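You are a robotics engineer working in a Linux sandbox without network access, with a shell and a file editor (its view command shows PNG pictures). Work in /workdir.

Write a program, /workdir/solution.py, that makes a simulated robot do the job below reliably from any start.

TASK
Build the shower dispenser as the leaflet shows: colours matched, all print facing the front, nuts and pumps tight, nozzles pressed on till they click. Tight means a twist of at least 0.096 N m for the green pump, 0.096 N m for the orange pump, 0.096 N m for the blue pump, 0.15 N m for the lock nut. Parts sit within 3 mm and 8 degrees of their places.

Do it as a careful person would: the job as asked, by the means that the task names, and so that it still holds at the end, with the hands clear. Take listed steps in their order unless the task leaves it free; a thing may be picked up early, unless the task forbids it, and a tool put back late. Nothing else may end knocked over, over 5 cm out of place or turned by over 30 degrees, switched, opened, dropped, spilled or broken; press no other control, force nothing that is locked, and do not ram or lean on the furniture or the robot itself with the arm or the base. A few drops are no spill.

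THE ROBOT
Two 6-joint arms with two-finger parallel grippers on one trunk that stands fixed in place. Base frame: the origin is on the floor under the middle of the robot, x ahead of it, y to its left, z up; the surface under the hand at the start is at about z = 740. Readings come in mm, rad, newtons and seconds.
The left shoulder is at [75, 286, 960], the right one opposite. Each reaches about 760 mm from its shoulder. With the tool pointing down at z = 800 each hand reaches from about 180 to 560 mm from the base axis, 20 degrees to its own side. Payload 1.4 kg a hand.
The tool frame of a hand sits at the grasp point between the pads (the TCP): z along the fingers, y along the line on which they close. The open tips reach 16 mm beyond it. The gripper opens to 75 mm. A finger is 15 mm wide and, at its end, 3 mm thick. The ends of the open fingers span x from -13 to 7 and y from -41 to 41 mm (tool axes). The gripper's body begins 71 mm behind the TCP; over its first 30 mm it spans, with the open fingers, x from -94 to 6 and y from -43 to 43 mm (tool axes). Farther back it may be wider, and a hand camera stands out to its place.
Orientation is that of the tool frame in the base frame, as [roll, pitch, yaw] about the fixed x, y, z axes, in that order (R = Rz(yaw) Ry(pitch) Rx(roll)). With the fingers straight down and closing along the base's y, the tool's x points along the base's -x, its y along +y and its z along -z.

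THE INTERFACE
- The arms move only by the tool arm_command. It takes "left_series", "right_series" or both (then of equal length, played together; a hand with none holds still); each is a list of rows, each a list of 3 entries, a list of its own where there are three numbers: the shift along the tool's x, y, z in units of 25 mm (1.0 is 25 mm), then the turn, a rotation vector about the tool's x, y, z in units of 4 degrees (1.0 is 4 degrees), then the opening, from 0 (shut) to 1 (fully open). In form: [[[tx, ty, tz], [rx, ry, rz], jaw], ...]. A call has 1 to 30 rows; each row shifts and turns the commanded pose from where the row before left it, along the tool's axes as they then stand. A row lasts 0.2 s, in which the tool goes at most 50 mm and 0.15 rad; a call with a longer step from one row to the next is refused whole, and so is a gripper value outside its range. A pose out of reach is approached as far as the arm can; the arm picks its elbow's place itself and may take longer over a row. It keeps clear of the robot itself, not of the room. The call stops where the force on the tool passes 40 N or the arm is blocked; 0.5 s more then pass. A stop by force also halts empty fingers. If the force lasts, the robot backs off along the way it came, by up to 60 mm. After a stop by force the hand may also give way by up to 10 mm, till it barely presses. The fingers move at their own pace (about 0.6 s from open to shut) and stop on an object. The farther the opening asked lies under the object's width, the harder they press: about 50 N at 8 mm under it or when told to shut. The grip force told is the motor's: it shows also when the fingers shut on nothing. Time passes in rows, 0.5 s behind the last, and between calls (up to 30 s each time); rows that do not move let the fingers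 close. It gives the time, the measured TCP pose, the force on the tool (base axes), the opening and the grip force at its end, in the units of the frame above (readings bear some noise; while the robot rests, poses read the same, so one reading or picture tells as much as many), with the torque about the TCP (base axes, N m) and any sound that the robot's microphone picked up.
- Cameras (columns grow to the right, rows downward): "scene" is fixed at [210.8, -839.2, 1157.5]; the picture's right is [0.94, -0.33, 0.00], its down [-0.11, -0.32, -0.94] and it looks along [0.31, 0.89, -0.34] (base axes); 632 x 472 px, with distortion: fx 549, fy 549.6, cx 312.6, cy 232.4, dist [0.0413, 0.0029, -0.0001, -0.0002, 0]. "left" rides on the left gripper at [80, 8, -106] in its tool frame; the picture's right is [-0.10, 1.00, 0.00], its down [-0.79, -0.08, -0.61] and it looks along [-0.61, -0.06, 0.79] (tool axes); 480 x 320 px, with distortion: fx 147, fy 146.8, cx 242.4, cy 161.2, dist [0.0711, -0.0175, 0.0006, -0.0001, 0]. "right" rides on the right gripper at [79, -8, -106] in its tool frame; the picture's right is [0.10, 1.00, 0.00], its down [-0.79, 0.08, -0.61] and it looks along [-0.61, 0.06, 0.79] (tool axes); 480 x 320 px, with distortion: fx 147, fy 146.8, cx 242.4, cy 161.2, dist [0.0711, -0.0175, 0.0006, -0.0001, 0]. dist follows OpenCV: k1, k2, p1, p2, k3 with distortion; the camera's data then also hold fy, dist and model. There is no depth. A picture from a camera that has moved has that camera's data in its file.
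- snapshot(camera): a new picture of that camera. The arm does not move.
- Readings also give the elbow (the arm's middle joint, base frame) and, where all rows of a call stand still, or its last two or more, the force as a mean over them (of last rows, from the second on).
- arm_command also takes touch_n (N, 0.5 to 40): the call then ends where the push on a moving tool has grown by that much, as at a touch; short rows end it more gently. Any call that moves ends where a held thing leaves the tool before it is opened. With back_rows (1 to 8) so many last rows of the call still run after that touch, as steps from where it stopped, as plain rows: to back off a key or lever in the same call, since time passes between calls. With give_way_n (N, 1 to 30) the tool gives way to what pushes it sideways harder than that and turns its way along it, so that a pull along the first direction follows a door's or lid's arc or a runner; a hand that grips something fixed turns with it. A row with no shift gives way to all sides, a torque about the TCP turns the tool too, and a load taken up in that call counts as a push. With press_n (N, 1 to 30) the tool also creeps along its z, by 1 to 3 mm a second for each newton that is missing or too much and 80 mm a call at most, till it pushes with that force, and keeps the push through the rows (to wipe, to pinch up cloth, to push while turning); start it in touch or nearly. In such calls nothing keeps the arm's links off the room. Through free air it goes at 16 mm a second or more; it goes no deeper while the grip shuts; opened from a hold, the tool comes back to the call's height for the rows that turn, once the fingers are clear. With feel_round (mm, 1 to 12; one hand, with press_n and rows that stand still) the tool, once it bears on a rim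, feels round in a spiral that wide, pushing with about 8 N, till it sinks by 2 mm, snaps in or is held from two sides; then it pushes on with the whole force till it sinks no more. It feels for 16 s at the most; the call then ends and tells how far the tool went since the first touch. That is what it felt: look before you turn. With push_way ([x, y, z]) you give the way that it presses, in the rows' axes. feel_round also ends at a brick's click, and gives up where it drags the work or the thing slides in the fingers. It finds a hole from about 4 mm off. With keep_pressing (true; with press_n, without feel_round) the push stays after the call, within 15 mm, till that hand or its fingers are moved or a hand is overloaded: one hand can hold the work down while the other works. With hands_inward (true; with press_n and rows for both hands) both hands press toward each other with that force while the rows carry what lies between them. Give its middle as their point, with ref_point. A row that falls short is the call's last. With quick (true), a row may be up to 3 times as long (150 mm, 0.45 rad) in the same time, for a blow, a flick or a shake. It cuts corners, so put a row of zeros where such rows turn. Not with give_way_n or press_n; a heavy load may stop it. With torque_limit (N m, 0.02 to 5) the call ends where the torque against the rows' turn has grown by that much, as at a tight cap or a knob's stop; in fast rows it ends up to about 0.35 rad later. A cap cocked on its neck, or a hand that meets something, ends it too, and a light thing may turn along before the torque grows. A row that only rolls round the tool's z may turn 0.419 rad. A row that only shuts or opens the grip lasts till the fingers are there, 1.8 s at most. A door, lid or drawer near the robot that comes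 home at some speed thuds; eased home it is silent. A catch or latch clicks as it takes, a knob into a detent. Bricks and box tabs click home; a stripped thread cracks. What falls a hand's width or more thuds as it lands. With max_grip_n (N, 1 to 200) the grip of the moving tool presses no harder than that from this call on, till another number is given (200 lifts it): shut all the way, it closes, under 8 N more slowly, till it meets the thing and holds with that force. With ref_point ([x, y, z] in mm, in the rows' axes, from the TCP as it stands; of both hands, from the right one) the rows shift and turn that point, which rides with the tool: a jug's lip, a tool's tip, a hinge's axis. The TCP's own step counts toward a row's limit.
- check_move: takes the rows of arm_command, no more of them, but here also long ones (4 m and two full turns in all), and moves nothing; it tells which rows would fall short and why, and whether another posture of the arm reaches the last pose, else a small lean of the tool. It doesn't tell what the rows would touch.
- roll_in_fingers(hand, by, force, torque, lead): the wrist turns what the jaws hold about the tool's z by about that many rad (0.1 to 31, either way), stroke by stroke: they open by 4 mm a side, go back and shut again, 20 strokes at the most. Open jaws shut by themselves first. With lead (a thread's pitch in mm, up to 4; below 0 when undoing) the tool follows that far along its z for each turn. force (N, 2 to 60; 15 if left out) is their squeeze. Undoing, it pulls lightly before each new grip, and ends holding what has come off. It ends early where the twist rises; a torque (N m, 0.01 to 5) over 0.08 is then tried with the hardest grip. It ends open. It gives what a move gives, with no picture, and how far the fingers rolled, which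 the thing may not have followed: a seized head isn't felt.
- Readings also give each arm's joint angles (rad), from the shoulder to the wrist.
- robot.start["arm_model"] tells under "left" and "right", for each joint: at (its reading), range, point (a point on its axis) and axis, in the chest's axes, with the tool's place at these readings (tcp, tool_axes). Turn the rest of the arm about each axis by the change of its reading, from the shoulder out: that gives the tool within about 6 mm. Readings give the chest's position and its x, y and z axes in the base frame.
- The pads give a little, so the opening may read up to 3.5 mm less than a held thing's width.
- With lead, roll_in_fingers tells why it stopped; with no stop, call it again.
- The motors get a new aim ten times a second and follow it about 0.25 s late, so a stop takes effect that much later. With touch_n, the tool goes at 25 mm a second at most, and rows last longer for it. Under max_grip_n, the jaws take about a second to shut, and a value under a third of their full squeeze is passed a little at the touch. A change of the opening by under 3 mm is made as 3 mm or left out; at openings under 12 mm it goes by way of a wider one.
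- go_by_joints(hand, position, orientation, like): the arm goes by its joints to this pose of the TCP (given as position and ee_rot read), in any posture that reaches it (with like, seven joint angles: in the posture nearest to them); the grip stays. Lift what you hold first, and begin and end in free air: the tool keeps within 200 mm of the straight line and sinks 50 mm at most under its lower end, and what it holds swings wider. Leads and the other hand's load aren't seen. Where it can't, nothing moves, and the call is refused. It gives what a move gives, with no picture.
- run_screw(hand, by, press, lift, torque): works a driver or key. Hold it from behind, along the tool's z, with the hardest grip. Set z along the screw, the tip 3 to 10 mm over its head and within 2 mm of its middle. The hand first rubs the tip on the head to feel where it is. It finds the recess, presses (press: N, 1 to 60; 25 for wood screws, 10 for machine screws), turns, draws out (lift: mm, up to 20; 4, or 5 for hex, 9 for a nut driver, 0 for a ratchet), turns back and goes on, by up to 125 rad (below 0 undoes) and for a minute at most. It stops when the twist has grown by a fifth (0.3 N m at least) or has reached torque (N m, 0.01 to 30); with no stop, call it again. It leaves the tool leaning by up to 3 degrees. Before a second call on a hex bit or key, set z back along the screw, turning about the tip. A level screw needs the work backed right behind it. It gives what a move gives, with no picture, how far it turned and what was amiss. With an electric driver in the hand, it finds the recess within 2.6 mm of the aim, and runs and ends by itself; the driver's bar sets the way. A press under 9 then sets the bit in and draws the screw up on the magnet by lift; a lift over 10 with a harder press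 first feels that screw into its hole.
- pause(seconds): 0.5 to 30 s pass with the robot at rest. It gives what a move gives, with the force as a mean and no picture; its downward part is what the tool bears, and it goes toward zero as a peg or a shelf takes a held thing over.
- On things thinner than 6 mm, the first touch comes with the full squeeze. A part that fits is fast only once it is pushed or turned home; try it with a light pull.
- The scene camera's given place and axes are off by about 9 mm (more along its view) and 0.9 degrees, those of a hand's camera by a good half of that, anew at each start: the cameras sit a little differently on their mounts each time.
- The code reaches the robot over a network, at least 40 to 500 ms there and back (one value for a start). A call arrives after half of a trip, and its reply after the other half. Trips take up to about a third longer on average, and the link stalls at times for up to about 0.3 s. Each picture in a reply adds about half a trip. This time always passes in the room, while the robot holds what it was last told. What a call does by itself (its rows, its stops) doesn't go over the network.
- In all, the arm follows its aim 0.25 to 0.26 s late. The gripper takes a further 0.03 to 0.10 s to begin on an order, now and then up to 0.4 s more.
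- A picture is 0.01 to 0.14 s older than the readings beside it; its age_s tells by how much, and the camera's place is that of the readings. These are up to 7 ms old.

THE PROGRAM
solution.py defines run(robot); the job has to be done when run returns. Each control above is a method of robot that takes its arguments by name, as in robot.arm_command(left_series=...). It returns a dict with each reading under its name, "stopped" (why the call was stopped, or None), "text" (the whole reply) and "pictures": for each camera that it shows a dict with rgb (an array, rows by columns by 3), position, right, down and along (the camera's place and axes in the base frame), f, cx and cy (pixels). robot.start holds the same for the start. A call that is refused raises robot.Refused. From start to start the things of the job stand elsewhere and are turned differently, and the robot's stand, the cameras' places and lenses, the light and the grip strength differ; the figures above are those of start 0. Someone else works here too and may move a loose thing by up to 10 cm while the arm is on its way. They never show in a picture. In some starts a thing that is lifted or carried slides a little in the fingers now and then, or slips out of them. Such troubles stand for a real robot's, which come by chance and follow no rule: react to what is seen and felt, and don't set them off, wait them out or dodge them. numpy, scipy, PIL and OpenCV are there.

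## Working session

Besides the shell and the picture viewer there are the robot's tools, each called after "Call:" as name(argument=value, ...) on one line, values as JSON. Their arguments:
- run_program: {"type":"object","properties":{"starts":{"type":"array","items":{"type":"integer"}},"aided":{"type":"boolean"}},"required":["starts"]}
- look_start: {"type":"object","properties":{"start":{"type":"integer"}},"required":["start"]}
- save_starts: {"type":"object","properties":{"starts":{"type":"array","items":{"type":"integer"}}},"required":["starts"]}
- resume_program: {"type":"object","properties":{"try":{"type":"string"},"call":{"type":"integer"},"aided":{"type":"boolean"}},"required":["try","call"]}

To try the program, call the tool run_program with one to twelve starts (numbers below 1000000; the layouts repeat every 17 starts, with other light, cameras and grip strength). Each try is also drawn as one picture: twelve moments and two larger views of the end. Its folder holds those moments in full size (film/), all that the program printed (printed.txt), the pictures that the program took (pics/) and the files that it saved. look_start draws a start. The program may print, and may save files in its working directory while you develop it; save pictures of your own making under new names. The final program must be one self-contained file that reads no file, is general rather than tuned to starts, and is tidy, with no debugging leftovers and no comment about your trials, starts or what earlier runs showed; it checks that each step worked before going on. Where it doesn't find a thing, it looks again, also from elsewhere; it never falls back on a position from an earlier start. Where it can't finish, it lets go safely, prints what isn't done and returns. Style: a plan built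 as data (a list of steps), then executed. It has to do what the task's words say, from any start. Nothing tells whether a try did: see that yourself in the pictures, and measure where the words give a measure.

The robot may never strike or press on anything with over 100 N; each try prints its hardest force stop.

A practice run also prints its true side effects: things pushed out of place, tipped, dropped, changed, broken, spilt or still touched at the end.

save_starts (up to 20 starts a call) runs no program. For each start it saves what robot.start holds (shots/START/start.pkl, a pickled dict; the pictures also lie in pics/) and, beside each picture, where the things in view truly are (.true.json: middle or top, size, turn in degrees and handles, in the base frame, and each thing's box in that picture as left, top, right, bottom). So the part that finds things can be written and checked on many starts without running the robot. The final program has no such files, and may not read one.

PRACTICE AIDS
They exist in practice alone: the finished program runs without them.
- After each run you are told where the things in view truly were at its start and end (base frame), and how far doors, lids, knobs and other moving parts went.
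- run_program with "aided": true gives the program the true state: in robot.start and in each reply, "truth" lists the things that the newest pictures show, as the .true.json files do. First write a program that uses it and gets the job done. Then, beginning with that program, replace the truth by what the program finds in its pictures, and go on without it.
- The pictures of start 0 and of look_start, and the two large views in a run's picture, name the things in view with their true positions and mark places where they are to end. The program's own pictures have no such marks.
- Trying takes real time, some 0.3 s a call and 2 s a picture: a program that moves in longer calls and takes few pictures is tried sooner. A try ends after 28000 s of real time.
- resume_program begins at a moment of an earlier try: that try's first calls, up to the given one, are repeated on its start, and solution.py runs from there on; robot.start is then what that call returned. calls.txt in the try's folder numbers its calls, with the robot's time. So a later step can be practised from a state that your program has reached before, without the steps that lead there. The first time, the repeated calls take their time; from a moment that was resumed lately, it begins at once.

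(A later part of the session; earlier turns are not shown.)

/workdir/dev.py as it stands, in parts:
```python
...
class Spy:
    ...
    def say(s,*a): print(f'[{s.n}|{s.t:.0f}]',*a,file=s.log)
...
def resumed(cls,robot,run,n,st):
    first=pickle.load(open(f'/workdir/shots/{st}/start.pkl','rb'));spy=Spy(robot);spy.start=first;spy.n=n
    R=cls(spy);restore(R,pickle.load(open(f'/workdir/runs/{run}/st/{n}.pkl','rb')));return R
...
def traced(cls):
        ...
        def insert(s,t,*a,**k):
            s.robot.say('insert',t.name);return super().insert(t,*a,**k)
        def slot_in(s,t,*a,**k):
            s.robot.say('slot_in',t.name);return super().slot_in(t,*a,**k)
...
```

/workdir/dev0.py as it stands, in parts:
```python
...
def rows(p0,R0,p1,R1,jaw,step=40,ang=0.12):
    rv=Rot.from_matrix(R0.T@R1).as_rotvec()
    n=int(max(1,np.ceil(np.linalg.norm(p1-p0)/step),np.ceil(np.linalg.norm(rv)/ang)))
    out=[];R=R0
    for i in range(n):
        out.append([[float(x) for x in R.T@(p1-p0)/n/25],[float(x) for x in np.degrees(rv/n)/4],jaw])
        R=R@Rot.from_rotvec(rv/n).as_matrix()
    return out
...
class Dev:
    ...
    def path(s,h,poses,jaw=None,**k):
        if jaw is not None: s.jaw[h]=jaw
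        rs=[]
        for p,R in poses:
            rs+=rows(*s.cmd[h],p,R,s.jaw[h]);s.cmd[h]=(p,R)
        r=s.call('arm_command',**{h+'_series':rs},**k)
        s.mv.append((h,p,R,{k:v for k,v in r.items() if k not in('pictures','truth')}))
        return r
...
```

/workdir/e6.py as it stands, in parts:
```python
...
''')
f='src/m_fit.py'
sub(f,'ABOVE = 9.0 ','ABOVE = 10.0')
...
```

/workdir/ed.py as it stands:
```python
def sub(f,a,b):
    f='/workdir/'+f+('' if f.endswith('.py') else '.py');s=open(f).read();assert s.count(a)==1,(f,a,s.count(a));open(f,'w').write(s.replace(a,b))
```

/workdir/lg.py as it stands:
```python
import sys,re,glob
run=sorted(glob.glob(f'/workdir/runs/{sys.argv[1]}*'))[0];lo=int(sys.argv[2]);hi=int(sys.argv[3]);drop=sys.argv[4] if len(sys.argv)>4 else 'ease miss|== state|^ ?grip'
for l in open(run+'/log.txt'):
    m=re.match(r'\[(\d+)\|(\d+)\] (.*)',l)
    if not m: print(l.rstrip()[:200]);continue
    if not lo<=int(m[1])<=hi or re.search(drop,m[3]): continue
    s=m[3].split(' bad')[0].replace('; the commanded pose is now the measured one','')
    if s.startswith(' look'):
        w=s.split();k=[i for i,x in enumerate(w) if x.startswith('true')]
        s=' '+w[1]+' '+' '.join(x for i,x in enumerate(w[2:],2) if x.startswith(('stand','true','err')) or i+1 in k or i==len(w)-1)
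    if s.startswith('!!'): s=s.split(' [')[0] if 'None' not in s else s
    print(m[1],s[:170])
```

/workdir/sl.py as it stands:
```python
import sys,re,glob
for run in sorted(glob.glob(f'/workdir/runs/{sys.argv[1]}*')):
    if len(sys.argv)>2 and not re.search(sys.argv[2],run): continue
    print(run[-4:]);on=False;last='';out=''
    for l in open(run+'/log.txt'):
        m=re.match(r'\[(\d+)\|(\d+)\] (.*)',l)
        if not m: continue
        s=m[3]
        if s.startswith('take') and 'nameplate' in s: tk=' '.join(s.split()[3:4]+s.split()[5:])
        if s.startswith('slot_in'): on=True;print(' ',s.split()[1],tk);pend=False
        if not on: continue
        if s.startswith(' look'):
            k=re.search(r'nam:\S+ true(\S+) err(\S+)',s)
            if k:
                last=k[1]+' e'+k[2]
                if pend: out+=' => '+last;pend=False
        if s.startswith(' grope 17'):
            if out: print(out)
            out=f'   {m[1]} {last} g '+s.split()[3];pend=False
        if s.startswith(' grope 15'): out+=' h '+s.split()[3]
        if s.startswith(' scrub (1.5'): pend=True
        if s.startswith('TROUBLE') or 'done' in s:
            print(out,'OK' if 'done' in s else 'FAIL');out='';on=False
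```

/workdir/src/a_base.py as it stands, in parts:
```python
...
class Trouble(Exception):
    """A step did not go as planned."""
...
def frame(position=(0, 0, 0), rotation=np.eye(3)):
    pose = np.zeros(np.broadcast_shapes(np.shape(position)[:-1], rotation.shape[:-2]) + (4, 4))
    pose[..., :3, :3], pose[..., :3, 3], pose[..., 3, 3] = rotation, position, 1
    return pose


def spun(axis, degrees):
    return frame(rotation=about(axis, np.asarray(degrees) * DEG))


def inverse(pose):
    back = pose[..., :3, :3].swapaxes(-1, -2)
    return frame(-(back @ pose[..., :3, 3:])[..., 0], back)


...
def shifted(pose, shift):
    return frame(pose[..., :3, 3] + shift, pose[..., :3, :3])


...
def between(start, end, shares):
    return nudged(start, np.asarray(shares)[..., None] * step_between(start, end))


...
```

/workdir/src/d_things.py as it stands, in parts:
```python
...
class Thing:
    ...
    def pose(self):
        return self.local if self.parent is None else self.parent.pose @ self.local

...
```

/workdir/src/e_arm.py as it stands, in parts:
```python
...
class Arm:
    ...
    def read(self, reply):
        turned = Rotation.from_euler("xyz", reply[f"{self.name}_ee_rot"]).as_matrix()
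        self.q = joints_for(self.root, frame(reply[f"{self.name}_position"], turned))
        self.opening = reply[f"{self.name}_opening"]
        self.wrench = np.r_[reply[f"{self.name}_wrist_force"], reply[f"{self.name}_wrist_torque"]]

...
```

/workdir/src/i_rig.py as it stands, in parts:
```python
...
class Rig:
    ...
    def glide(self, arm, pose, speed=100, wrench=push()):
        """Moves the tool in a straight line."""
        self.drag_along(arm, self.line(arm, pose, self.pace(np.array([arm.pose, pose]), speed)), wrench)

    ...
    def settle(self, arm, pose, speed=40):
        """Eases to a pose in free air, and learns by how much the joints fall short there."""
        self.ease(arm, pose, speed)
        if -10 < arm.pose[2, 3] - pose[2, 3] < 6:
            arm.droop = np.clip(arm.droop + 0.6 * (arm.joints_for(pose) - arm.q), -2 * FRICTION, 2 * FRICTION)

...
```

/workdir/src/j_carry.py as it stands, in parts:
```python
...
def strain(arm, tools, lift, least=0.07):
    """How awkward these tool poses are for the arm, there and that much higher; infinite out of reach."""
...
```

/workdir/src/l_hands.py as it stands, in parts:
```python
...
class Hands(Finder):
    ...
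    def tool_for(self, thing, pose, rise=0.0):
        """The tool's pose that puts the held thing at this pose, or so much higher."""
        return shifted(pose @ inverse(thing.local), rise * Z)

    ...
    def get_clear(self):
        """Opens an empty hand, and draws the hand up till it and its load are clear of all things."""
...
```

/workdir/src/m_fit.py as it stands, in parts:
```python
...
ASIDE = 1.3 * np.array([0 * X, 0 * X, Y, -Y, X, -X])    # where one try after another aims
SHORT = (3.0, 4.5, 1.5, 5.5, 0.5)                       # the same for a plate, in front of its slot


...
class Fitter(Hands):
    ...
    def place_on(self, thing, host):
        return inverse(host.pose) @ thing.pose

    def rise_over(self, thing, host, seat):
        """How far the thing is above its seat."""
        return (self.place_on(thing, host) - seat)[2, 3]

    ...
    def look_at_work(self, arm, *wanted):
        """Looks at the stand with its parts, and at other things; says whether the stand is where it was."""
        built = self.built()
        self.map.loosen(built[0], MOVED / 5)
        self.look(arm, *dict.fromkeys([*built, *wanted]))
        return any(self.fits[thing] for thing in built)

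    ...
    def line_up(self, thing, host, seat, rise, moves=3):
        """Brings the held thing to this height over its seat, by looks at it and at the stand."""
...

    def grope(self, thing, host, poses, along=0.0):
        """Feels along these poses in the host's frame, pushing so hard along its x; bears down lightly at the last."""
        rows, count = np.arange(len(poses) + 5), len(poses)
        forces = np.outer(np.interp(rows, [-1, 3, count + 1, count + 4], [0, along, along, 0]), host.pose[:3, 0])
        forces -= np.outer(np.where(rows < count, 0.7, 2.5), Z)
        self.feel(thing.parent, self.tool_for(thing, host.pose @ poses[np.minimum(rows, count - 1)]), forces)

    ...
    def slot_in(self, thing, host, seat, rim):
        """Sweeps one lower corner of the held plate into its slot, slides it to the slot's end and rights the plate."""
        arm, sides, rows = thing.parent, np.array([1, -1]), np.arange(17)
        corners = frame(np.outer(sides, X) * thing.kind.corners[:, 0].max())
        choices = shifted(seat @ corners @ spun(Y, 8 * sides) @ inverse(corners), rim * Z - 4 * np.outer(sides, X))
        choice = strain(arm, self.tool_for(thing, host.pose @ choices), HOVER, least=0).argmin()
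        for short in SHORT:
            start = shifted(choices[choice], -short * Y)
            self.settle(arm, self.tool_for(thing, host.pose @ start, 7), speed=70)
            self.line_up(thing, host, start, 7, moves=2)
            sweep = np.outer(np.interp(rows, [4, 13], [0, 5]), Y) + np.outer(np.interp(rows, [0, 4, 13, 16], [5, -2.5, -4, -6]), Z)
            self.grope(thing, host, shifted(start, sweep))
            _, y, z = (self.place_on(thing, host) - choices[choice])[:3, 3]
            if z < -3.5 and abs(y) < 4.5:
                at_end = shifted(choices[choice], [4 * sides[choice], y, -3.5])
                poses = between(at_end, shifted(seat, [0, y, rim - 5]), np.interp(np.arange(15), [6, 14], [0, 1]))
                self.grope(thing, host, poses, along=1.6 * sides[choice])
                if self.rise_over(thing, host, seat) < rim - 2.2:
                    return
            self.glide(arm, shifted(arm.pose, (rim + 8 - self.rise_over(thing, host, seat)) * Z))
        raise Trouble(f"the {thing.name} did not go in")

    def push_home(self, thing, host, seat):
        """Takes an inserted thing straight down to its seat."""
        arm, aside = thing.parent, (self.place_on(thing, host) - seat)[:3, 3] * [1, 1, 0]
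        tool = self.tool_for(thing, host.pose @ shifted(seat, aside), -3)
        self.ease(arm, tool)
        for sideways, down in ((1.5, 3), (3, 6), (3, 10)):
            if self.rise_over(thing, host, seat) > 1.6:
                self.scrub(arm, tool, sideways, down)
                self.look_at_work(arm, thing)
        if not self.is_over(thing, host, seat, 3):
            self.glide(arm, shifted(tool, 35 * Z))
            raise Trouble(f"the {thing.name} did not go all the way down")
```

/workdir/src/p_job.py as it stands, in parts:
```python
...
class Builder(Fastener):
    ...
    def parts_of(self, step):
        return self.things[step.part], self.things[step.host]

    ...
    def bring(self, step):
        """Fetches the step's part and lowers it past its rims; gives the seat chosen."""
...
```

```bash
cd /workdir && python3 sl.py 029 > v/sl.txt; python3 - <<'E'
import re,collections
import numpy as np
k=0;rows=[]
for l in open('/workdir/v/sl.txt'):
    if re.match(r'  \w',l): k=0;arm=l.split()[1];continue
    m=re.match(r'   \d+ \[(\S+?)\]y(\S+)t(\d+) e\[(\S+)\] g \[(\S+?)\]( h \[(\S+?)\])?',l)
    if not m: continue
    t,e,g=[np.array(eval(m[i])) for i in(1,4,5)];h=np.array(eval(m[7])) if m[7] else None
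    rows.append((k,arm,t,e,g,h));k+=1
for k,s in enumerate((3,4.5,1.5,5.5,.5)):
    R=[r for r in rows if r[0]==k]
    print(s,len(R),'in',sum(r[4][2]<14.5 and abs(r[4][1]+33)<4.5 for r in R),'front',sum(r[4][1]<-38 for r in R),'top y(true)',[round(r[4][1]-r[3][1],1) for r in R if r[4][2]>14.5])
print('in y true',np.round(sorted(r[4][1]-r[3][1] for r in rows if r[4][2]<14.5 and abs(r[4][1]+33)<4.5),0))
for a in('left','right'):
  for x in(-62,0,62):
    R=[r for r in rows if r[1]==a and abs(r[2][0]-x)<20 and r[5] is not None];print(a,x,len(R),sum(r[5][2]<11 for r in R))
E
tail -n +95 v/sl.txt | cut -c1-140 | head -90
```

```text
3 54 in 44 front 1 top y(true) [np.float64(-33.3), np.float64(-32.3), np.float64(-30.6), np.float64(-28.6), np.float64(-28.2), np.float64(-32.9), np.float64(-29.7), np.float64(-28.0), np.float64(-30.6)]
4.5 25 in 15 front 0 top y(true) [np.float64(-34.7), np.float64(-34.6), np.float64(-34.5), np.float64(-33.6), np.float64(-34.3), np.float64(-33.9), np.float64(-36.0), np.float64(-33.3), np.float64(-31.4), np.float64(-34.9)]
1.5 17 in 11 front 0 top y(true) [np.float64(-30.4), np.float64(-31.3), np.float64(-30.4), np.float64(-29.4), np.float64(-26.9), np.float64(-29.5)]
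5.5 14 in 4 front 4 top y(true) [np.float64(-34.6), np.float64(-34.7), np.float64(-35.2), np.float64(-34.6), np.float64(-35.4), np.float64(-34.3)]
0.5 12 in 11 front 0 top y(true) [np.float64(-26.6)]
in y true [-36. -36. -36. -36. -35. -35. -35. -35. -35. -35. -35. -35. -35. -35.
 -35. -35. -35. -34. -34. -34. -34. -34. -34. -34. -34. -34. -34. -34.
 -34. -34. -34. -34. -34. -34. -34. -34. -34. -34. -34. -34. -34. -34.
 -34. -34. -34. -34. -34. -33. -33. -33. -33. -33. -33. -33. -33. -33.
 -33. -33. -33. -33. -33. -33. -33. -33. -33. -33. -33. -33. -33. -33.
 -33. -32. -32. -32. -32. -32. -32. -32. -32. -32. -32. -31. -31. -31.
 -30.]
left -62 13 11
left 0 20 9
left 62 39 5
right -62 1 1
right 0 6 3
right 62 6 6
   243 [-58.6,-36,40]y-1t8 e[-0.1,-0.9,-0.5] g [-57.9,-34.9,11.3] h [-61.5,-36.1,5.7] OK
  orange left head 1 pitch 55 w 49.2
   286 [-1.6,-37,36]y-1t8 e[0,0,-0.2] g [1.3,-35.8,7.4] h [0.8,-36,7.9] OK
  blue left head 0 pitch 45 w 49.2
   309 [63.4,-35.1,40]y0t8 e[0.5,-0.4,-0.1] g [63.4,-34.8,11.4] h [58.9,-34.5,13.8]
   314 [63.4,-37.1,40]y-1t8 e[0.5,-0.3,-0.7] g [63.2,-36,7.6] h [56.9,-36.9,13.5]
   321 [62.4,-34.1,41]y-1t8 e[0.8,0.5,-1] g [64.6,-34.1,11.2] h [58.2,-35.3,13.6]
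   330 [62.4,-36.1,42]y-1t8 e[0.4,-0.3,-1.1] g [63.2,-35.9,8.7] h [57.5,-36.5,13.6]
   335 [63.4,-34.1,40]y-1t8 e[0.3,0.1,-1] g [64.5,-34.7,11.2] h [58.1,-36.3,13.6] FAIL
  blue left head 0 pitch 45 w 49.2
   347 [61.4,-36.1,40]y-1t7 e[0.3,-0.1,-0.3] g [65.1,-34.7,11] h [61.3,-35.4,7.9] OK
1046
  green left head 0 pitch 50 w 49.2
   230 [-63.2,-33.8,39]y-1t8 e[0.7,-2.8,-0.4] g [-58.3,-35.2,11.7] h [-62.4,-37.5,7.2] OK
  orange left head 0 pitch 45 w 49.2
   264 [-1.2,-35,36]y0t7 e[0.2,-2.1,0.2] g [2.9,-36,12.1] h [-0.9,-37.6,9.9] OK
  blue left head 0 pitch 45 w 49.2
   284 [62.8,-34.2,39]y0t8 e[0.7,-1.3,0.1] g [62.2,-36,7.8] h [59.9,-38.2,14.5]
   293 [61.7,-37.2,39]y0t7 e[0.3,-1,0.3] g [62.1,-35.9,8.3] h [59.6,-36.7,14]
   298 [63.9,-33.2,40]y-1t8 e[0.6,-1.1,-0.6] g [61.5,-34.9,8.6] h [57,-34.6,14.3]
   305 [62.7,-37.2,40]y-1t7 e[1.2,-0.4,-0.5] g [66.2,-35,11.7] h [55,-36,12.9]
   312 [63.9,-33.2,42]y-1t7 e[0.8,0.1,-0.9] g [62.3,-34.8,7.3] h [57.5,-33.3,14.5] FAIL
  blue left head 0 pitch 45 w 49.2
   320 [63.8,-36.2,39]y-1t7 e[-0,-0.4,-0.7] g [70,-33.3,17]
   328 [65.7,-37.3,41]y-1t7 e[-0.5,-0.7,-0.8] g [66.3,-34.3,11.9] h [61.9,-35.5,8.8] OK
1047
  green left head -1 pitch 50 w 49.2
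   128 [-59.4,-33,40]y0t8 e[-0.1,-2.1,-0.2] g [-60.1,-35.1,11.4] h [-61.9,-37.9,7.2] OK
  orange left head -1 pitch 45 w 49.2
   151 [1.6,-34,41]y0t8 e[-0.1,-1.1,-0.9] g [3.6,-34.8,11.6] h [-0.5,-36.1,8.5] OK
  blue left head 0 pitch 45 w 49.2
   169 [62.6,-34.9,39]y0t8 e[0.4,-1,-0.5] g [63.6,-34.6,11.5] h [53,-36,12.3] => [57.5,-31,30]y0t4 e[-0.3,-0.1,-0.5] FAIL
  blue left head 0 pitch 45 w 49.2
   186 [64.6,-34.9,41]y0t9 e[-0.5,-1.2,-0.8] g [62.6,-35,8] h [52.5,-35.6,11.5] => [56.5,-31,30]y1t5 e[-0.1,-0.5,-0.8] FAIL
  blue left head 90 pitch 33 w 49.2
   254 [63.6,-33.9,40]y0t8 e[-0.7,-0.8,-0] g [66,-34.6,11.2] h [61.8,-37.2,5.3] OK
1048
  green left head 1 pitch 50 w 49.2
   168 [-61.4,-35.1,40]y0t8 e[-0.3,-0.1,-0.4] g [-57.4,-34.3,11.8] h [-61.6,-36.1,8] OK
  orange left head -30 pitch 45 w 49.2
   207 [1.6,-33,42]y0t9 e[0.6,-0.9,-1.2] g [0.6,-36.3,9.1] h [-5.9,-36.3,12.7] => [-2.4,-33,30]y0t3 e[0.7,-0.9,-1.3] FAIL
  orange left head -30 pitch 45 w 49.2
   224 [0.6,-35,39]y0t8 e[0.1,-0.6,-0.9] g [7.7,-30.3,17]
   232 [1.6,-36,41]y0t8 e[0.6,-0.4,-1] g [3.5,-34.7,10.9] h [-3.4,-34.1,13.2]
   241 [0.6,-33,42]y-1t8 e[0.6,-0.1,-1.1] g [2.4,-32.9,11.3] h [-4.6,-31.9,14]
   250 [6.6,-36.9,43]y-1t8 e[0.6,-0.5,-0.1] g [2.5,-35.1,10.5] h [0.2,-35.3,8.5] OK
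  blue right head 61 pitch 45 w 49.2
   286 [57.7,-37,40]y0t8 e[1,0.4,-0] g [62,-40,8.9]
   290 [59.7,-37,41]y-1t8 e[0.7,0.1,-0.1] g [57.5,-34,12.9] h [61.9,-34.2,8.6] OK
1050
  green left head -30 pitch 50 w 49.2
   160 [-61,-36,38]y0t8 e[0.3,-0.5,0.2] g [-61.9,-35.1,8.1] h [-64.6,-33.6,14.1]
   167 [-60,-36,42]y0t8 e[-0.3,-0.6,-0.3] g [-56.9,-35.3,11.3] h [-60.8,-36.8,7.7] OK
  orange right head 60 pitch 45 w 49.2
   213 [-1,-34,40]y-1t8 e[-0.2,-1.5,-0.5] g [-1.4,-34.3,11.1] h [3.5,-33.6,13.8]
   222 [-3,-35,38]y0t8 e[0.8,-0.9,-0.5] g [-1.2,-35.1,11] h [5.5,-34.3,13.7]
   231 [-2,-34,41]y0t8 e[0.8,-0.4,-0.5] g [-7,-27.3,16.4]
   239 [-3,-38,40]y0t7 e[0.5,-0.9,-0] g [-3.3,-36.2,11] h [8.3,-36.1,12.7] => [4,-33,29]y0t4 e[0,-1.1,-0.5] FAIL
  orange right head 60 pitch 45 w 49.2
   257 [-4,-36,40]y0t8 e[0.6,-0.8,-0.4] g [-4.5,-28.8,16.6]
   265 [-5,-34,43]y-1t7 e[0.5,-1.3,-0.2] g [-1.2,-34.9,11.5] h [-0.5,-36.6,8.6] OK
  blue right head 60 pitch 45 w 49.2
   313 [59,-38,38]y0t8 e[0.6,-0.5,0.3] g [58.9,-33,11.3] h [62.1,-34.5,7.7] OK
1052
  green left head 30 pitch 33 w 49.2
   208 [-62,-33,41]y1t8 e[0.4,-1.5,-0.8] g [-60.7,-34.1,11.3] h [-62.6,-36.3,5.1] OK
  orange right head 90 pitch 51 w 49.2
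   297 [-1,-37,41]y0t8 e[1,-1.1,-0.4] g [-1.8,-33,10.7] h [0.5,-35.1,8.1] OK
1053
  green left head 0 pitch 50 w 49.2
   153 [-60.8,-32.9,41]y1t8 e[-0.2,-2.4,-0] g [-57.8,-35.1,11.8] h [-63.2,-37.2,7] OK
  orange left head 0 pitch 45 w 49.2
   188 [3.3,-32.2,42]y0t8 e[-0.1,-1.7,-0.6] g [3.8,-34.7,11.6] h [-1.1,-35.8,14.4]
   195 [1.2,-35.1,41]y0t8 e[0.3,-1.5,-0.1] g [2.5,-35.3,10.9] h [-3.7,-36,13.3]
   202 [1.3,-32.1,41]y0t7 e[0.3,-1.8,-0.3] g [5.6,-31.3,16.5]
   210 [3.1,-36.2,42]y0t7 e[-0.5,-1.1,-1.1] g [8.6,-36.5,17]
   216 [1.3,-32.1,40]y0t7 e[-0.3,-1.7,-1.1] g [2.5,-34.3,11.2] h [-3.7,-34.2,14.7] FAIL
  orange left head 0 pitch 45 w 49.2
   228 [0.3,-33.1,40]y0t7 e[-0.3,-1.3,-0.8] g [1.1,-34.2,11] h [-0.3,-35.6,8.1] OK
  blue left head 1 pitch 45 w 49.2
   280 [62.3,-33.3,40]y1t8 e[0.1,-1.8,-1.1] g [61.9,-35.4,9.2] h [54.5,-36.5,12.8] => [61.4,-31.3,30]y0t0 e[0.1,-1.1,-0.7] FAIL
  blue left head 1 pitch 45 w 49.2
   299 [63.4,-32.4,43]y0t8 e[0.5,-1.2,-0.5] g [64.8,-35.3,10.8] h [57.6,-36.4,12.8] => [61.4,-31.3,30]y0t2 e[-0,-0.5,-0.3] FAIL
  blue left head -29 pitch 57 w 49.2
   333 [64.4,-32.4,43]y0t8 e[0.3,-2.4,-1.2] g [64.3,-33.5,10.7] h [62,-34.1,13.2]
   340 [63.2,-35.4,43]y0t8 e[0.5,-1.5,-1.2] g [65.7,-34.3,10.8] h [57.5,-34.8,14]
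   349 [64.4,-31.4,43]y0t9 e[0.8,-1.6,-1.2] g [63.1,-33.3,10.8] h [58,-33.2,13.9]
   358 [62.3,-33.3,43]y0t8 e[0.2,-2,-0.9] g [68.1,-36.3,16.1]
   366 [64.5,-29.4,44]y-1t8 e[0.4,-2.9,-1.3] g [68.3,-29.5,15.7] FAIL
  blue left head 90 pitch 33 w 49.2
```

```bash
cd /workdir && cat > e19.py <<'E'
from ed import sub
sub('src/m_fit.py','''SHORT = (3.0, 4.5, 1.5, 5.5, 0.5)                       # the same for a plate, in front of its slot
''','')
sub('src/m_fit.py','''    def grope(self, thing, host, poses, along=0.0):
        """Feels along these poses in the host's frame, pushing so hard along its x; bears down lightly at the last."""
        rows, count = np.arange(len(poses) + 5), len(poses)
        forces = np.outer(np.interp(rows, [-1, 3, count + 1, count + 4], [0, along, along, 0]), host.pose[:3, 0])
        forces -= np.outer(np.where(rows < count, 0.7, 2.5), Z)
''','''    def grope(self, thing, host, poses, down=0.7, along=0.0):
        """Feels along these poses in the host's frame, pushing so hard down and along its x; bears down at the last."""
        rows, count = np.arange(len(poses) + 5), len(poses)
        forces = np.outer(np.interp(rows, [0, 4, count - 4, count], [0, along, along, 0]), host.pose[:3, 0])
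        forces -= np.outer(np.where(rows < count, down, 2.5), Z)
''')
old=open('src/m_fit.py').read();a=old.index('        arm, sides, rows = thing.parent');b=old.index('    def push_home')
new='''        arm, sides, rows = thing.parent, np.array([1, -1]), np.arange(25)
        corners = frame(np.outer(sides, X) * thing.kind.corners[:, 0].max())
        choices = shifted(seat @ corners @ spun(Y, 8 * sides) @ inverse(corners), rim * Z - 4 * np.outer(sides, X))
        choice = strain(arm, self.tool_for(thing, host.pose @ choices), HOVER, least=0).argmin()
        tilted, side = choices[choice], sides[choice]
        sweep = np.outer(np.interp(rows, [4, 12, 21, 24], [-3, 3.5, -3.5, 0]), Y)
        sweep += np.outer(np.interp(rows, [0, 4, 12, 24], [5, -2.5, -4, -6]), Z)
        for aside in (0, 1.5, -1, 2.5, 0):
            start = shifted(tilted, (aside - 3) * Y)
            self.settle(arm, self.tool_for(thing, host.pose @ start, 7), speed=70)
            self.line_up(thing, host, start, 7, moves=2)
            self.grope(thing, host, shifted(tilted, sweep + aside * Y))
            _, y, z = (self.place_on(thing, host) - tilted)[:3, 3]
            if z < -3.5 and abs(y) < 4.5:
                at_end = shifted(tilted, [4 * side, y, -rim])
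                poses = between(at_end, shifted(seat, y * Y), np.interp(rows[:17], [8, 16], [0, 1]))
                self.grope(thing, host, poses, down=2.5, along=1.2 * side)
                if self.rise_over(thing, host, seat) < rim - 4.5:
                    return
            self.glide(arm, shifted(arm.pose, (rim + 8 - self.rise_over(thing, host, seat)) * Z))
        raise Trouble(f"the {thing.name} did not go in")

'''
open('src/m_fit.py','w').write(old[:a]+new+old[b:])
E
PYTHONPATH=. python3 e19.py; cat x26.py | head -40; grep -n 'done\|STEP' runs/029_start1047/log.txt | sed -n 1,16p
```

```text
from dev import *
def run26(robot):
    R=Builder(robot);f=open('log.txt','w',buffering=1)
    for arm in R.arms: R.drive(arm,[arm.resting])
    a=R.arms[1]
    def show(tag): print(tag,'pos',f1(a.pose[:3,3]),'F',f1(a.wrench[:3]),file=f)
    for rows,inc in ((1,30),(2,30),(4,30),(8,30),(4,60)):
        T=aimed((560,-520,740),-25,25)@frame(-TIP)
        try:
            R.travel(a,a.joints_for(shifted(T,40*Z)));R.grip(a,0,20);R.ease(a,shifted(T,-15*Z));show(f'== {rows} {inc} touch')
            w,so=pressing(a,a.q);path=np.tile(a.q,(rows,1));print('soft',so,file=f)
            for mm in range(inc,220,inc):
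                R.follow(a,path,R.lead(a,path,np.outer(np.linspace(mm-inc,mm,rows+1)[1:]/so,w)));show(f'rows {mm} N {mm/so:.0f}')
            R.relax(a)
        except Trouble as e: show(str(e)[:110])
        try: R.rebase();R.glide(a,shifted(a.pose,40*Z));show('up')
        except Trouble as e: show(str(e))
17:[33|64] STEP stand
28:[43|115] == state 43 done stand
29:[43|115] STEP green flask
48:[64|167] == state 64 done green flask
49:[64|167] STEP orange flask
72:[89|223] == state 89 done orange flask
73:[89|223] STEP blue flask
93:[110|264] == state 110 done blue flask
94:[110|264] STEP green nameplate
116:[134|315] == state 134 done green nameplate
117:[134|315] STEP orange nameplate
139:[157|364] == state 157 done orange nameplate
140:[157|364] STEP blue nameplate
162:[178|420] STEP blue nameplate
180:[195|460] STEP blue nameplate
193:[208|488] STEP blue nameplate
```

```bash
cd /workdir && grep -n 'done orange nameplate' runs/029_start{1045,1046,1053,1043,1037}/log.txt; cat > x30.py <<'E'
from dev import *
RES={1047:157,1046:270,1053:234,1043:280}
def run30(robot):
    k=int(os.getcwd().split('start')[-1]);n=[int(l.split()[3]) for l in open(f'/workdir/runs/029_start{k}/log.txt') if 'done orange nameplate' in l][0]
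    R=resumed(traced(Builder),robot,f'029_start{k}',n,0)
    step=PLAN[2][2];thing,host=R.parts_of(step)
    try:
        R.get_clear()
        try: R.bring(step)
        except Trouble as e: R.robot.say('TROUBLE',e)
        for i in range(7):
            arm=thing.parent;R.look_at_work(arm,thing)
            R.glide(arm,shifted(arm.pose,20*Z))
            try: R.slot_in(thing,host,step.seats[0],step.rims[0]);R.robot.say('done')
            except Trouble as e: R.robot.say('TROUBLE',e)
    except Exception: traceback.print_exc(file=R.robot.log)
E
cat > solution.py <<'E'
import sys; sys.path.insert(0,'/workdir')
from x30 import *
def run(robot): run30(robot)
E
sed -i "s/' grope 17'/(' grope 25',)/; s/' grope 15'/' grope 17'/" sl.py
```

```text
runs/029_start1045/log.txt:264:[292|599] == state 292 done orange nameplate
runs/029_start1046/log.txt:246:[270|581] == state 270 done orange nameplate
runs/029_start1053/log.txt:206:[234|496] == state 234 done orange nameplate
runs/029_start1043/log.txt:247:[280|591] == state 280 done orange nameplate
runs/029_start1037/log.txt:251:[288|643] == state 288 done orange nameplate
```

Call:
resume_program(try="029_start1047", call=157, aided=true)

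```text
start 1047: the program ran to its end; ended at 587 s after 83 calls; force stops 0; side effects: hk plate blue is still touched; picture: runs/030_start1047/film.png
truly, at the start (base frame, mm): dispenser stand middle [554.0, -16.0, 806.0], turned -126.0 degrees; green flask middle [483.0, 263.0, 805.0], turned -114.0 degrees; green nameplate middle [400.0, 155.0, 758.0], turned -90.0 degrees; orange flask middle [527.0, 372.0, 805.0], turned -82.0 degrees; orange nameplate middle [400.0, 305.0, 758.0], turned -90.0 degrees; blue flask middle [494.0, 169.0, 805.0], turned 179.0 degrees; blue nameplate middle [400.0, 230.0, 758.0], turned -90.0 degrees; lock bar middle [325.0, -50.0, 753.0], turned -90.0 degrees; green pump middle [555.0, -375.0, 817.0], turned -90.0 degrees; green nozzle middle [384.0, -342.0, 749.0], turned -66.0 degrees; orange pump middle [555.0, -265.0, 817.0], turned -90.0 degrees; orange nozzle middle [467.0, -313.0, 749.0], turned 128.0 degrees; blue pump middle [555.0, -320.0, 817.0], turned -90.0 degrees; blue nozzle middle [458.0, -204.0, 749.0], turned -88.0 degrees; lock nut middle [511.0, -172.0, 748.0], turned -95.0 degrees; lock nut middle [368.0, -238.0, 748.0], turned -97.0 degrees
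truly, at the end (base frame, mm): dispenser stand middle [434.0, -39.0, 806.0], turned -91.0 degrees; green flask middle [444.0, 22.0, 811.0], turned -92.0 degrees; green nameplate middle [402.0, 23.0, 760.0], turned -91.0 degrees; orange flask middle [442.0, -40.0, 811.0], turned -91.0 degrees; orange nameplate middle [401.0, -39.0, 760.0], turned -90.0 degrees; blue flask middle [441.0, -102.0, 811.0], turned -91.0 degrees; blue nameplate middle [400.0, -100.0, 761.0], turned -91.0 degrees; lock bar middle [325.0, -50.0, 753.0], turned -90.0 degrees; green pump middle [555.0, -375.0, 817.0], turned -90.0 degrees; green nozzle middle [384.0, -342.0, 749.0], turned -66.0 degrees; orange pump middle [555.0, -265.0, 817.0], turned -90.0 degrees; orange nozzle middle [467.0, -313.0, 749.0], turned 128.0 degrees; blue pump middle [555.0, -320.0, 817.0], turned -90.0 degrees; blue nozzle middle [458.0, -204.0, 749.0], turned -88.0 degrees; lock nut middle [511.0, -172.0, 748.0], turned -95.0 degrees; lock nut middle [368.0, -238.0, 748.0], turned -97.0 degrees
```

```bash
cd /workdir; python3 sl.py 030
```

```text
1047
  blue left head 0 pitch 45 w 49.2
  blue left head 0 pitch 45 w 49.2
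   171 [62.6,-33.9,40]y0t8 e[0.6,-2.1,-1.1] g [62.4,-35.3,8.6] h [62.2,-37.1,4.2]
   181 [65.6,-32.9,44]y0t8 e[0.2,-1.5,-0.4] g [65.2,-34.6,11.3] h [62.3,-36.1,4.5] OK
  blue left head 0 pitch 45 w 49.2
   191 [63.6,-32.9,42]y0t8 e[0.2,-1.3,-0.7] g [62.2,-35.4,8.2] h [62.6,-37.1,4.1] OK
  blue left head 0 pitch 45 w 49.2
   201 [64.6,-33.9,41]y0t7 e[-0.5,-1.5,-0.4] g [63,-35.8,7.3] h [62.4,-36.8,4.5] OK
  blue left head 0 pitch 45 w 49.2
   211 [64.6,-32.9,42]y0t7 e[0.3,-1.9,-0.6] g [63.6,-36.4,8.7] h [62.8,-37.2,4.5] OK
  blue left head 0 pitch 45 w 49.2
   221 [64.6,-32.9,41]y0t7 e[0,-1.9,-0.8] g [62.3,-35.8,7.8] h [62.2,-36.8,4.7] OK
  blue left head 0 pitch 45 w 49.2
   231 [64.6,-33.9,42]y0t7 e[0.3,-1,-0.8] g [63,-36,9.6] h [63,-37.6,4.5] OK
  blue left head 0 pitch 45 w 49.2
   239 [63.6,-33.9,41]y1t7 e[0.3,-1.3,-1.3] g [63,-35.3,11.1] h [62,-36.4,5.4] OK
```

```bash
cd /workdir && python3 lg.py 029_start1043 505 582 | cut -c1-150; echo; python3 lg.py 029_start1044 290 372 | cut -c1-150
```

```text
507  r fnut:.59 true[138.5,-88.4,51]y78t0 err[0.9,0.5,1.4]
509  r fnut:.67 true[-103.9,8.8,158]y116t1 err[0.9,-0.3,0.4]
509 insert first nut
511  r stand:.68 fnut:.62 true[-103.9,8.8,143]y116t1 err[0.9,0.3,0.9]
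513  r stand:.67 fnut:.69 true[-105.9,7.8,135]y116t0 err[-4.6,3,15.6]
515  r stand:.56 fnut:.68 true[-105.9,7.8,135]y116t0 err[-4.7,3.4,15.9]
517  r fnut:.69 true[-105.9,7.8,135]y116t0 err[-4.8,2.9,16.1]
519  grope 25 at [-110.6,10.6,142.1] miss [-4.6,2.6,12.2] [1.2,1.5,0.3]
520  grope 25 at [-110.5,9.8,142.3] miss [-4.5,1.8,12.4] [1,1.5,-0]
520  feel_in False [0,0,0] 10.9
523  r stand:.61 fnut:.69 true[-105.8,8.7,135]y114t0 err[-4.9,2,16.1]
525  r stand:.59 fnut:.73 true[-105.8,8.7,135]y114t0 err[-4.8,1.8,16.1]
527  r stand:.62 fnut:.67 true[-105.8,8.7,135]y114t0 err[-4.5,1.6,16.2]
529  r fnut:.68 true[-105.8,8.7,135]y114t0 err[-4.3,1.4,16.3]
531  grope 25 at [-109.8,9.2,142.8] miss [-3.8,1.2,12.9] [1.2,1.5,0.3]
532  grope 25 at [-109.7,8.9,142.7] miss [-3.7,0.9,12.8] [1,1.6,-0.1]
532  feel_in False [0,0,0] 11.3
535  r stand:.69 fnut:.70 true[-105.8,7.7,135]y113t0 err[-3.9,2.4,16.4]
537  r stand:.68 fnut:.69 true[-105.7,8.5,135]y113t0 err[-4.1,1.4,16.4]
539  r stand:.72 fnut:.69 true[-105.7,8.5,135]y113t0 err[-4.2,1.5,16.4]
541  r stand:.70 fnut:.68 true[-105.7,8.5,135]y114t0 err[-4.2,1.5,16.4]
543  grope 25 at [-109.7,9.7,142.7] miss [-3.7,0.4,12.8] [0.6,1.3,0.1]
544  grope 25 at [-109.7,9.7,142.9] miss [-3.7,0.4,13] [0.5,1.2,0.4]
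544  feel_in False [0,1.3,0] 11.5
547  r stand:.66 fnut:.71 true[-106.7,7.6,135]y113t0 err[-2.9,2.4,16.3]
549  r stand:.69 fnut:.71 true[-106.7,7.6,135]y113t0 err[-2.9,2.5,16.2]
551  r stand:.63 fnut:.69 true[-106.7,7.6,135]y113t0 err[-2.7,2.4,16.2]
553  r fnut:.71 true[-106.7,7.6,135]y113t0 err[-2.7,2.4,16.2]
555  grope 25 at [-109.1,9.1,142.3] miss [-3.1,2.4,12.4] [1.3,1.5,0.3]
556  grope 25 at [-109.1,8.2,142.5] miss [-3.1,1.5,12.6] [1.2,1.4,0.4]
556  feel_in False [-0,-1.3,-0] 11.1
559  r stand:.62 fnut:.73 true[-105.7,8.4,135]y112t0 err[-3.5,1.4,16.5]
561  r stand:.63 fnut:.72 true[-105.7,8.4,135]y112t0 err[-3.7,1.3,16.3]
563  r fnut:.70 true[-105.7,8.4,135]y112t0 err[-3.7,1.4,16.3]
565  r fnut:.70 true[-105.7,8.4,135]y112t0 err[-3.7,1.3,16.4]
567  grope 25 at [-109.1,8.7,142.8] miss [-4.4,0.7,12.9] [0.9,1.6,0.1]
568  grope 25 at [-109,8.5,142.6] miss [-4.3,0.5,12.7] [1,1.9,-0.1]
568  feel_in False [1.3,0,0] 11.2
571  r stand:.00 fnut:.71 true[-105.6,9.2,135]y111t0 err[-3.4,0.4,16.4]
573  r stand:.62 fnut:.70 true[-105.6,9.2,135]y111t0 err[-3.6,0.7,16.3]
575  r stand:.64 fnut:.69 true[-105.6,9.2,135]y111t0 err[-3.6,0.5,16.4]
577  r stand:.58 fnut:.70 true[-105.6,9.2,135]y111t0 err[-3.7,0.6,16.3]
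579  grope 25 at [-109,9.6,142.8] miss [-1.7,1.6,12.9] [0.6,1.2,0.3]
580  grope 25 at [-108.9,9.6,142.3] miss [-1.6,1.6,12.4] [0.8,1,-0.1]
580  feel_in False [-1.3,-0,-0] 10.9
581 TROUBLE first nut the first nut did not go in ['attempt', 'screw_on', 'bring', 'insert', 'insert']
581 STEP first nut
582 TROUBLE first nut no grasp takes the first nut to its place ['attempt', 'screw_on', 'bring', 'fetch', 'next_carry']
582 END cpu 183.275618379 pics 179

290  stroke 135 twist 0.083 lag 0.30 tq 0.03 open 20.7 pad [-1.5,-1.7,10.6]
291  stroke 135 twist 0.030 lag 0.17 tq 0.05 open 20.7 pad [-1.5,-2,11]
292  stroke 135 twist 0.013 lag 0.16 tq 0.03 open 20.7 pad [-1.6,-2.1,10.4]
293  stroke 135 twist 0.040 lag 0.19 tq 0.05 open 20.7 pad [-2,-2.4,9.9]
294  stroke 135 twist 0.072 lag 0.22 tq 0.08 open 20.7 pad [-1.9,-2.6,10.6]
295  stroke 135 twist 0.247 lag 0.37 tq 0.28 open 20.7 pad [-1.5,-2.3,9.7]
296  stroke 45 twist 0.336 lag 0.42 tq 0.41 open 20.7 pad [-1.8,-0.7,10]
300  r stand:.96 bnam:-1.00 true[61.8,-32.8,20]y0t0 err[0.1,-0.3,-0.9]
300 STEP second nut
300 take second nut right [212.1,-370.5,739.9] head -25 pitch 15 w 21.4
302  r snut:.74 true[252.2,-246.1,8]y22t0 err[-0.7,-0,-0.7]
307  r snut:.65 true[257.2,-245.9,51]y21t1 err[-0.1,0.2,-0.1]
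309  r stand:.85 snut:.67 true[115.7,8.1,154]y-46t1 err[2.5,-0.1,-8.8]
309 insert second nut
311  r stand:.90 snut:.67 true[106.7,7.6,151]y-46t7 err[4.6,-0.4,-9.2]
313  r stand:.99 snut:.84 true[103.7,8.4,156]y-47t10 err[9,-0.7,-10.7]
313 TROUBLE second nut the second nut has swung in the fingers ['attempt', 'screw_on', 'bring', 'insert', 'insert', 'feel_in', 'feel_in', 'line_up', '
313 STEP second nut
317  r stand:.74 snut:.83 true[113.7,9,165]y163t11 err[-2.8,-2.7,-11.4]
317 insert second nut
319  r stand:.75 snut:.78 true[112.7,8.9,155]y163t11 err[-3,-2.2,-10.9]
321  r stand:.73 snut:.78 true[110.6,10.8,158]y163t11 err[-2.3,-1.7,-10.5]
323  r stand:.71 snut:.78 true[110.6,9.8,159]y163t11 err[-2.8,-1.6,-11.8]
325  r stand:.76 snut:.78 true[110.7,8.8,155]y163t10 err[-3,-2.1,-10.5]
327  r stand:.74 snut:.78 true[111.6,9.9,142]y163t10 err[-3.4,-2.9,-11]
327  feel_in True [0,0,0] -8.4
329 !! arm_command None ['heard: thud']
330  winding right 0 -142.5 232.5
332  r stand:.65 bnam:-1.00 true[61.8,-32.8,20]y0t0 err[0.1,-0.7,-0.7]
336 TROUBLE second nut the second nut is not on its thread ['attempt', 'screw_on', 'screw_down']
336 STEP second nut
338 search second nut [474.1,-238.5,874.8]
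340  r 
342  r 
344  r 
346  r 
348  r 
350  r 
352  r 
354  r 
356  r 
356  found [561.3,-380.1,748] tilt 180 yaw -104 [0,-0.8] true[241.8,104.8,8]y175t180 err[1,-2.9,1.4]
356 inspect second nut [0,-0.8]
358  r snut:.80 true[241.8,104.8,8]y175t180 err[0.3,-1.8,1.6]
358  inspected [0,-0.9]
358 TROUBLE second nut no grasp takes the second nut to its place ['attempt', 'screw_on', 'bring', 'fetch', 'next_carry']
358 STEP second nut
359 search second nut [562.4,-379.5,748.1]
361  r 
363  r 
365  r 
367  r 
369  r 
371  r 
371  found [561.4,-379.8,748] tilt 180 yaw -81 [0,-0.9] true[241.8,104.8,8]y175t180 err[0.8,-2.7,1.6]
371 TROUBLE second nut no grasp takes the second nut to its place ['attempt', 'screw_on', 'bring', 'fetch', 'next_carry']
371 STEP second nut
371 search second nut [561.4,-379.8,748]
```

```bash
cd /workdir && cat lk.py; sed -n '/def take_in_held/,/^    def [a-z_]*(/p' src/g_map.py; python3 lk.py 029_start1043 "[507,511,513,515]" 2 "(160,100,400,300)"; cp v/m.png v/a.png; python3 lk.py 029_start1044 "[307,309,311,313]" 2 "(160,100,400,300)"; cp v/m.png v/b.png
```

```text
from dev import *
run=sys.argv[1];run=sorted(glob.glob(f'runs/{run}*'))[0][5:];ns=eval(sys.argv[2]);sc=float(sys.argv[3]) if len(sys.argv)>3 else 1;crop=eval(sys.argv[4]) if len(sys.argv)>4 else (80,0,400,240)
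ims=[]
for n in ns:
    R,P=load_look(run,n);ims.append(overlay(R.map,P,sc=2,crop=crop,hand=False))
mont(ims,max(1,int(1400/(ims[0].shape[1]*sc))),sc,labels=ns)
    def take_in_held(self, picture, load, *wanted):
        """The same with a load among the wanted things, which may have slid or swung in the fingers."""
        memory, trials = self.remember(), []
        for slide, doubt in ((1, 0), (8, 0.09), (25, 0.13)):
            if max((trial[0] for trial in trials), default=0) < 0.9 - doubt:
                self.recall(memory)
                self.loosen(load, SLIDE * slide ** np.array([1, 0.5, 1, 0.5, 1, 0.5]))
                fits = self.take_in(picture, *wanted)
                trials.append((fits[load] - doubt if fits[load] else -doubt, fits, self.remember()))
        _, fits, memory = max(trials, key=lambda trial: trial[0])
        self.recall(memory)
        picture.place()
        return fits

    def read_sign(self, picture, thing):
```

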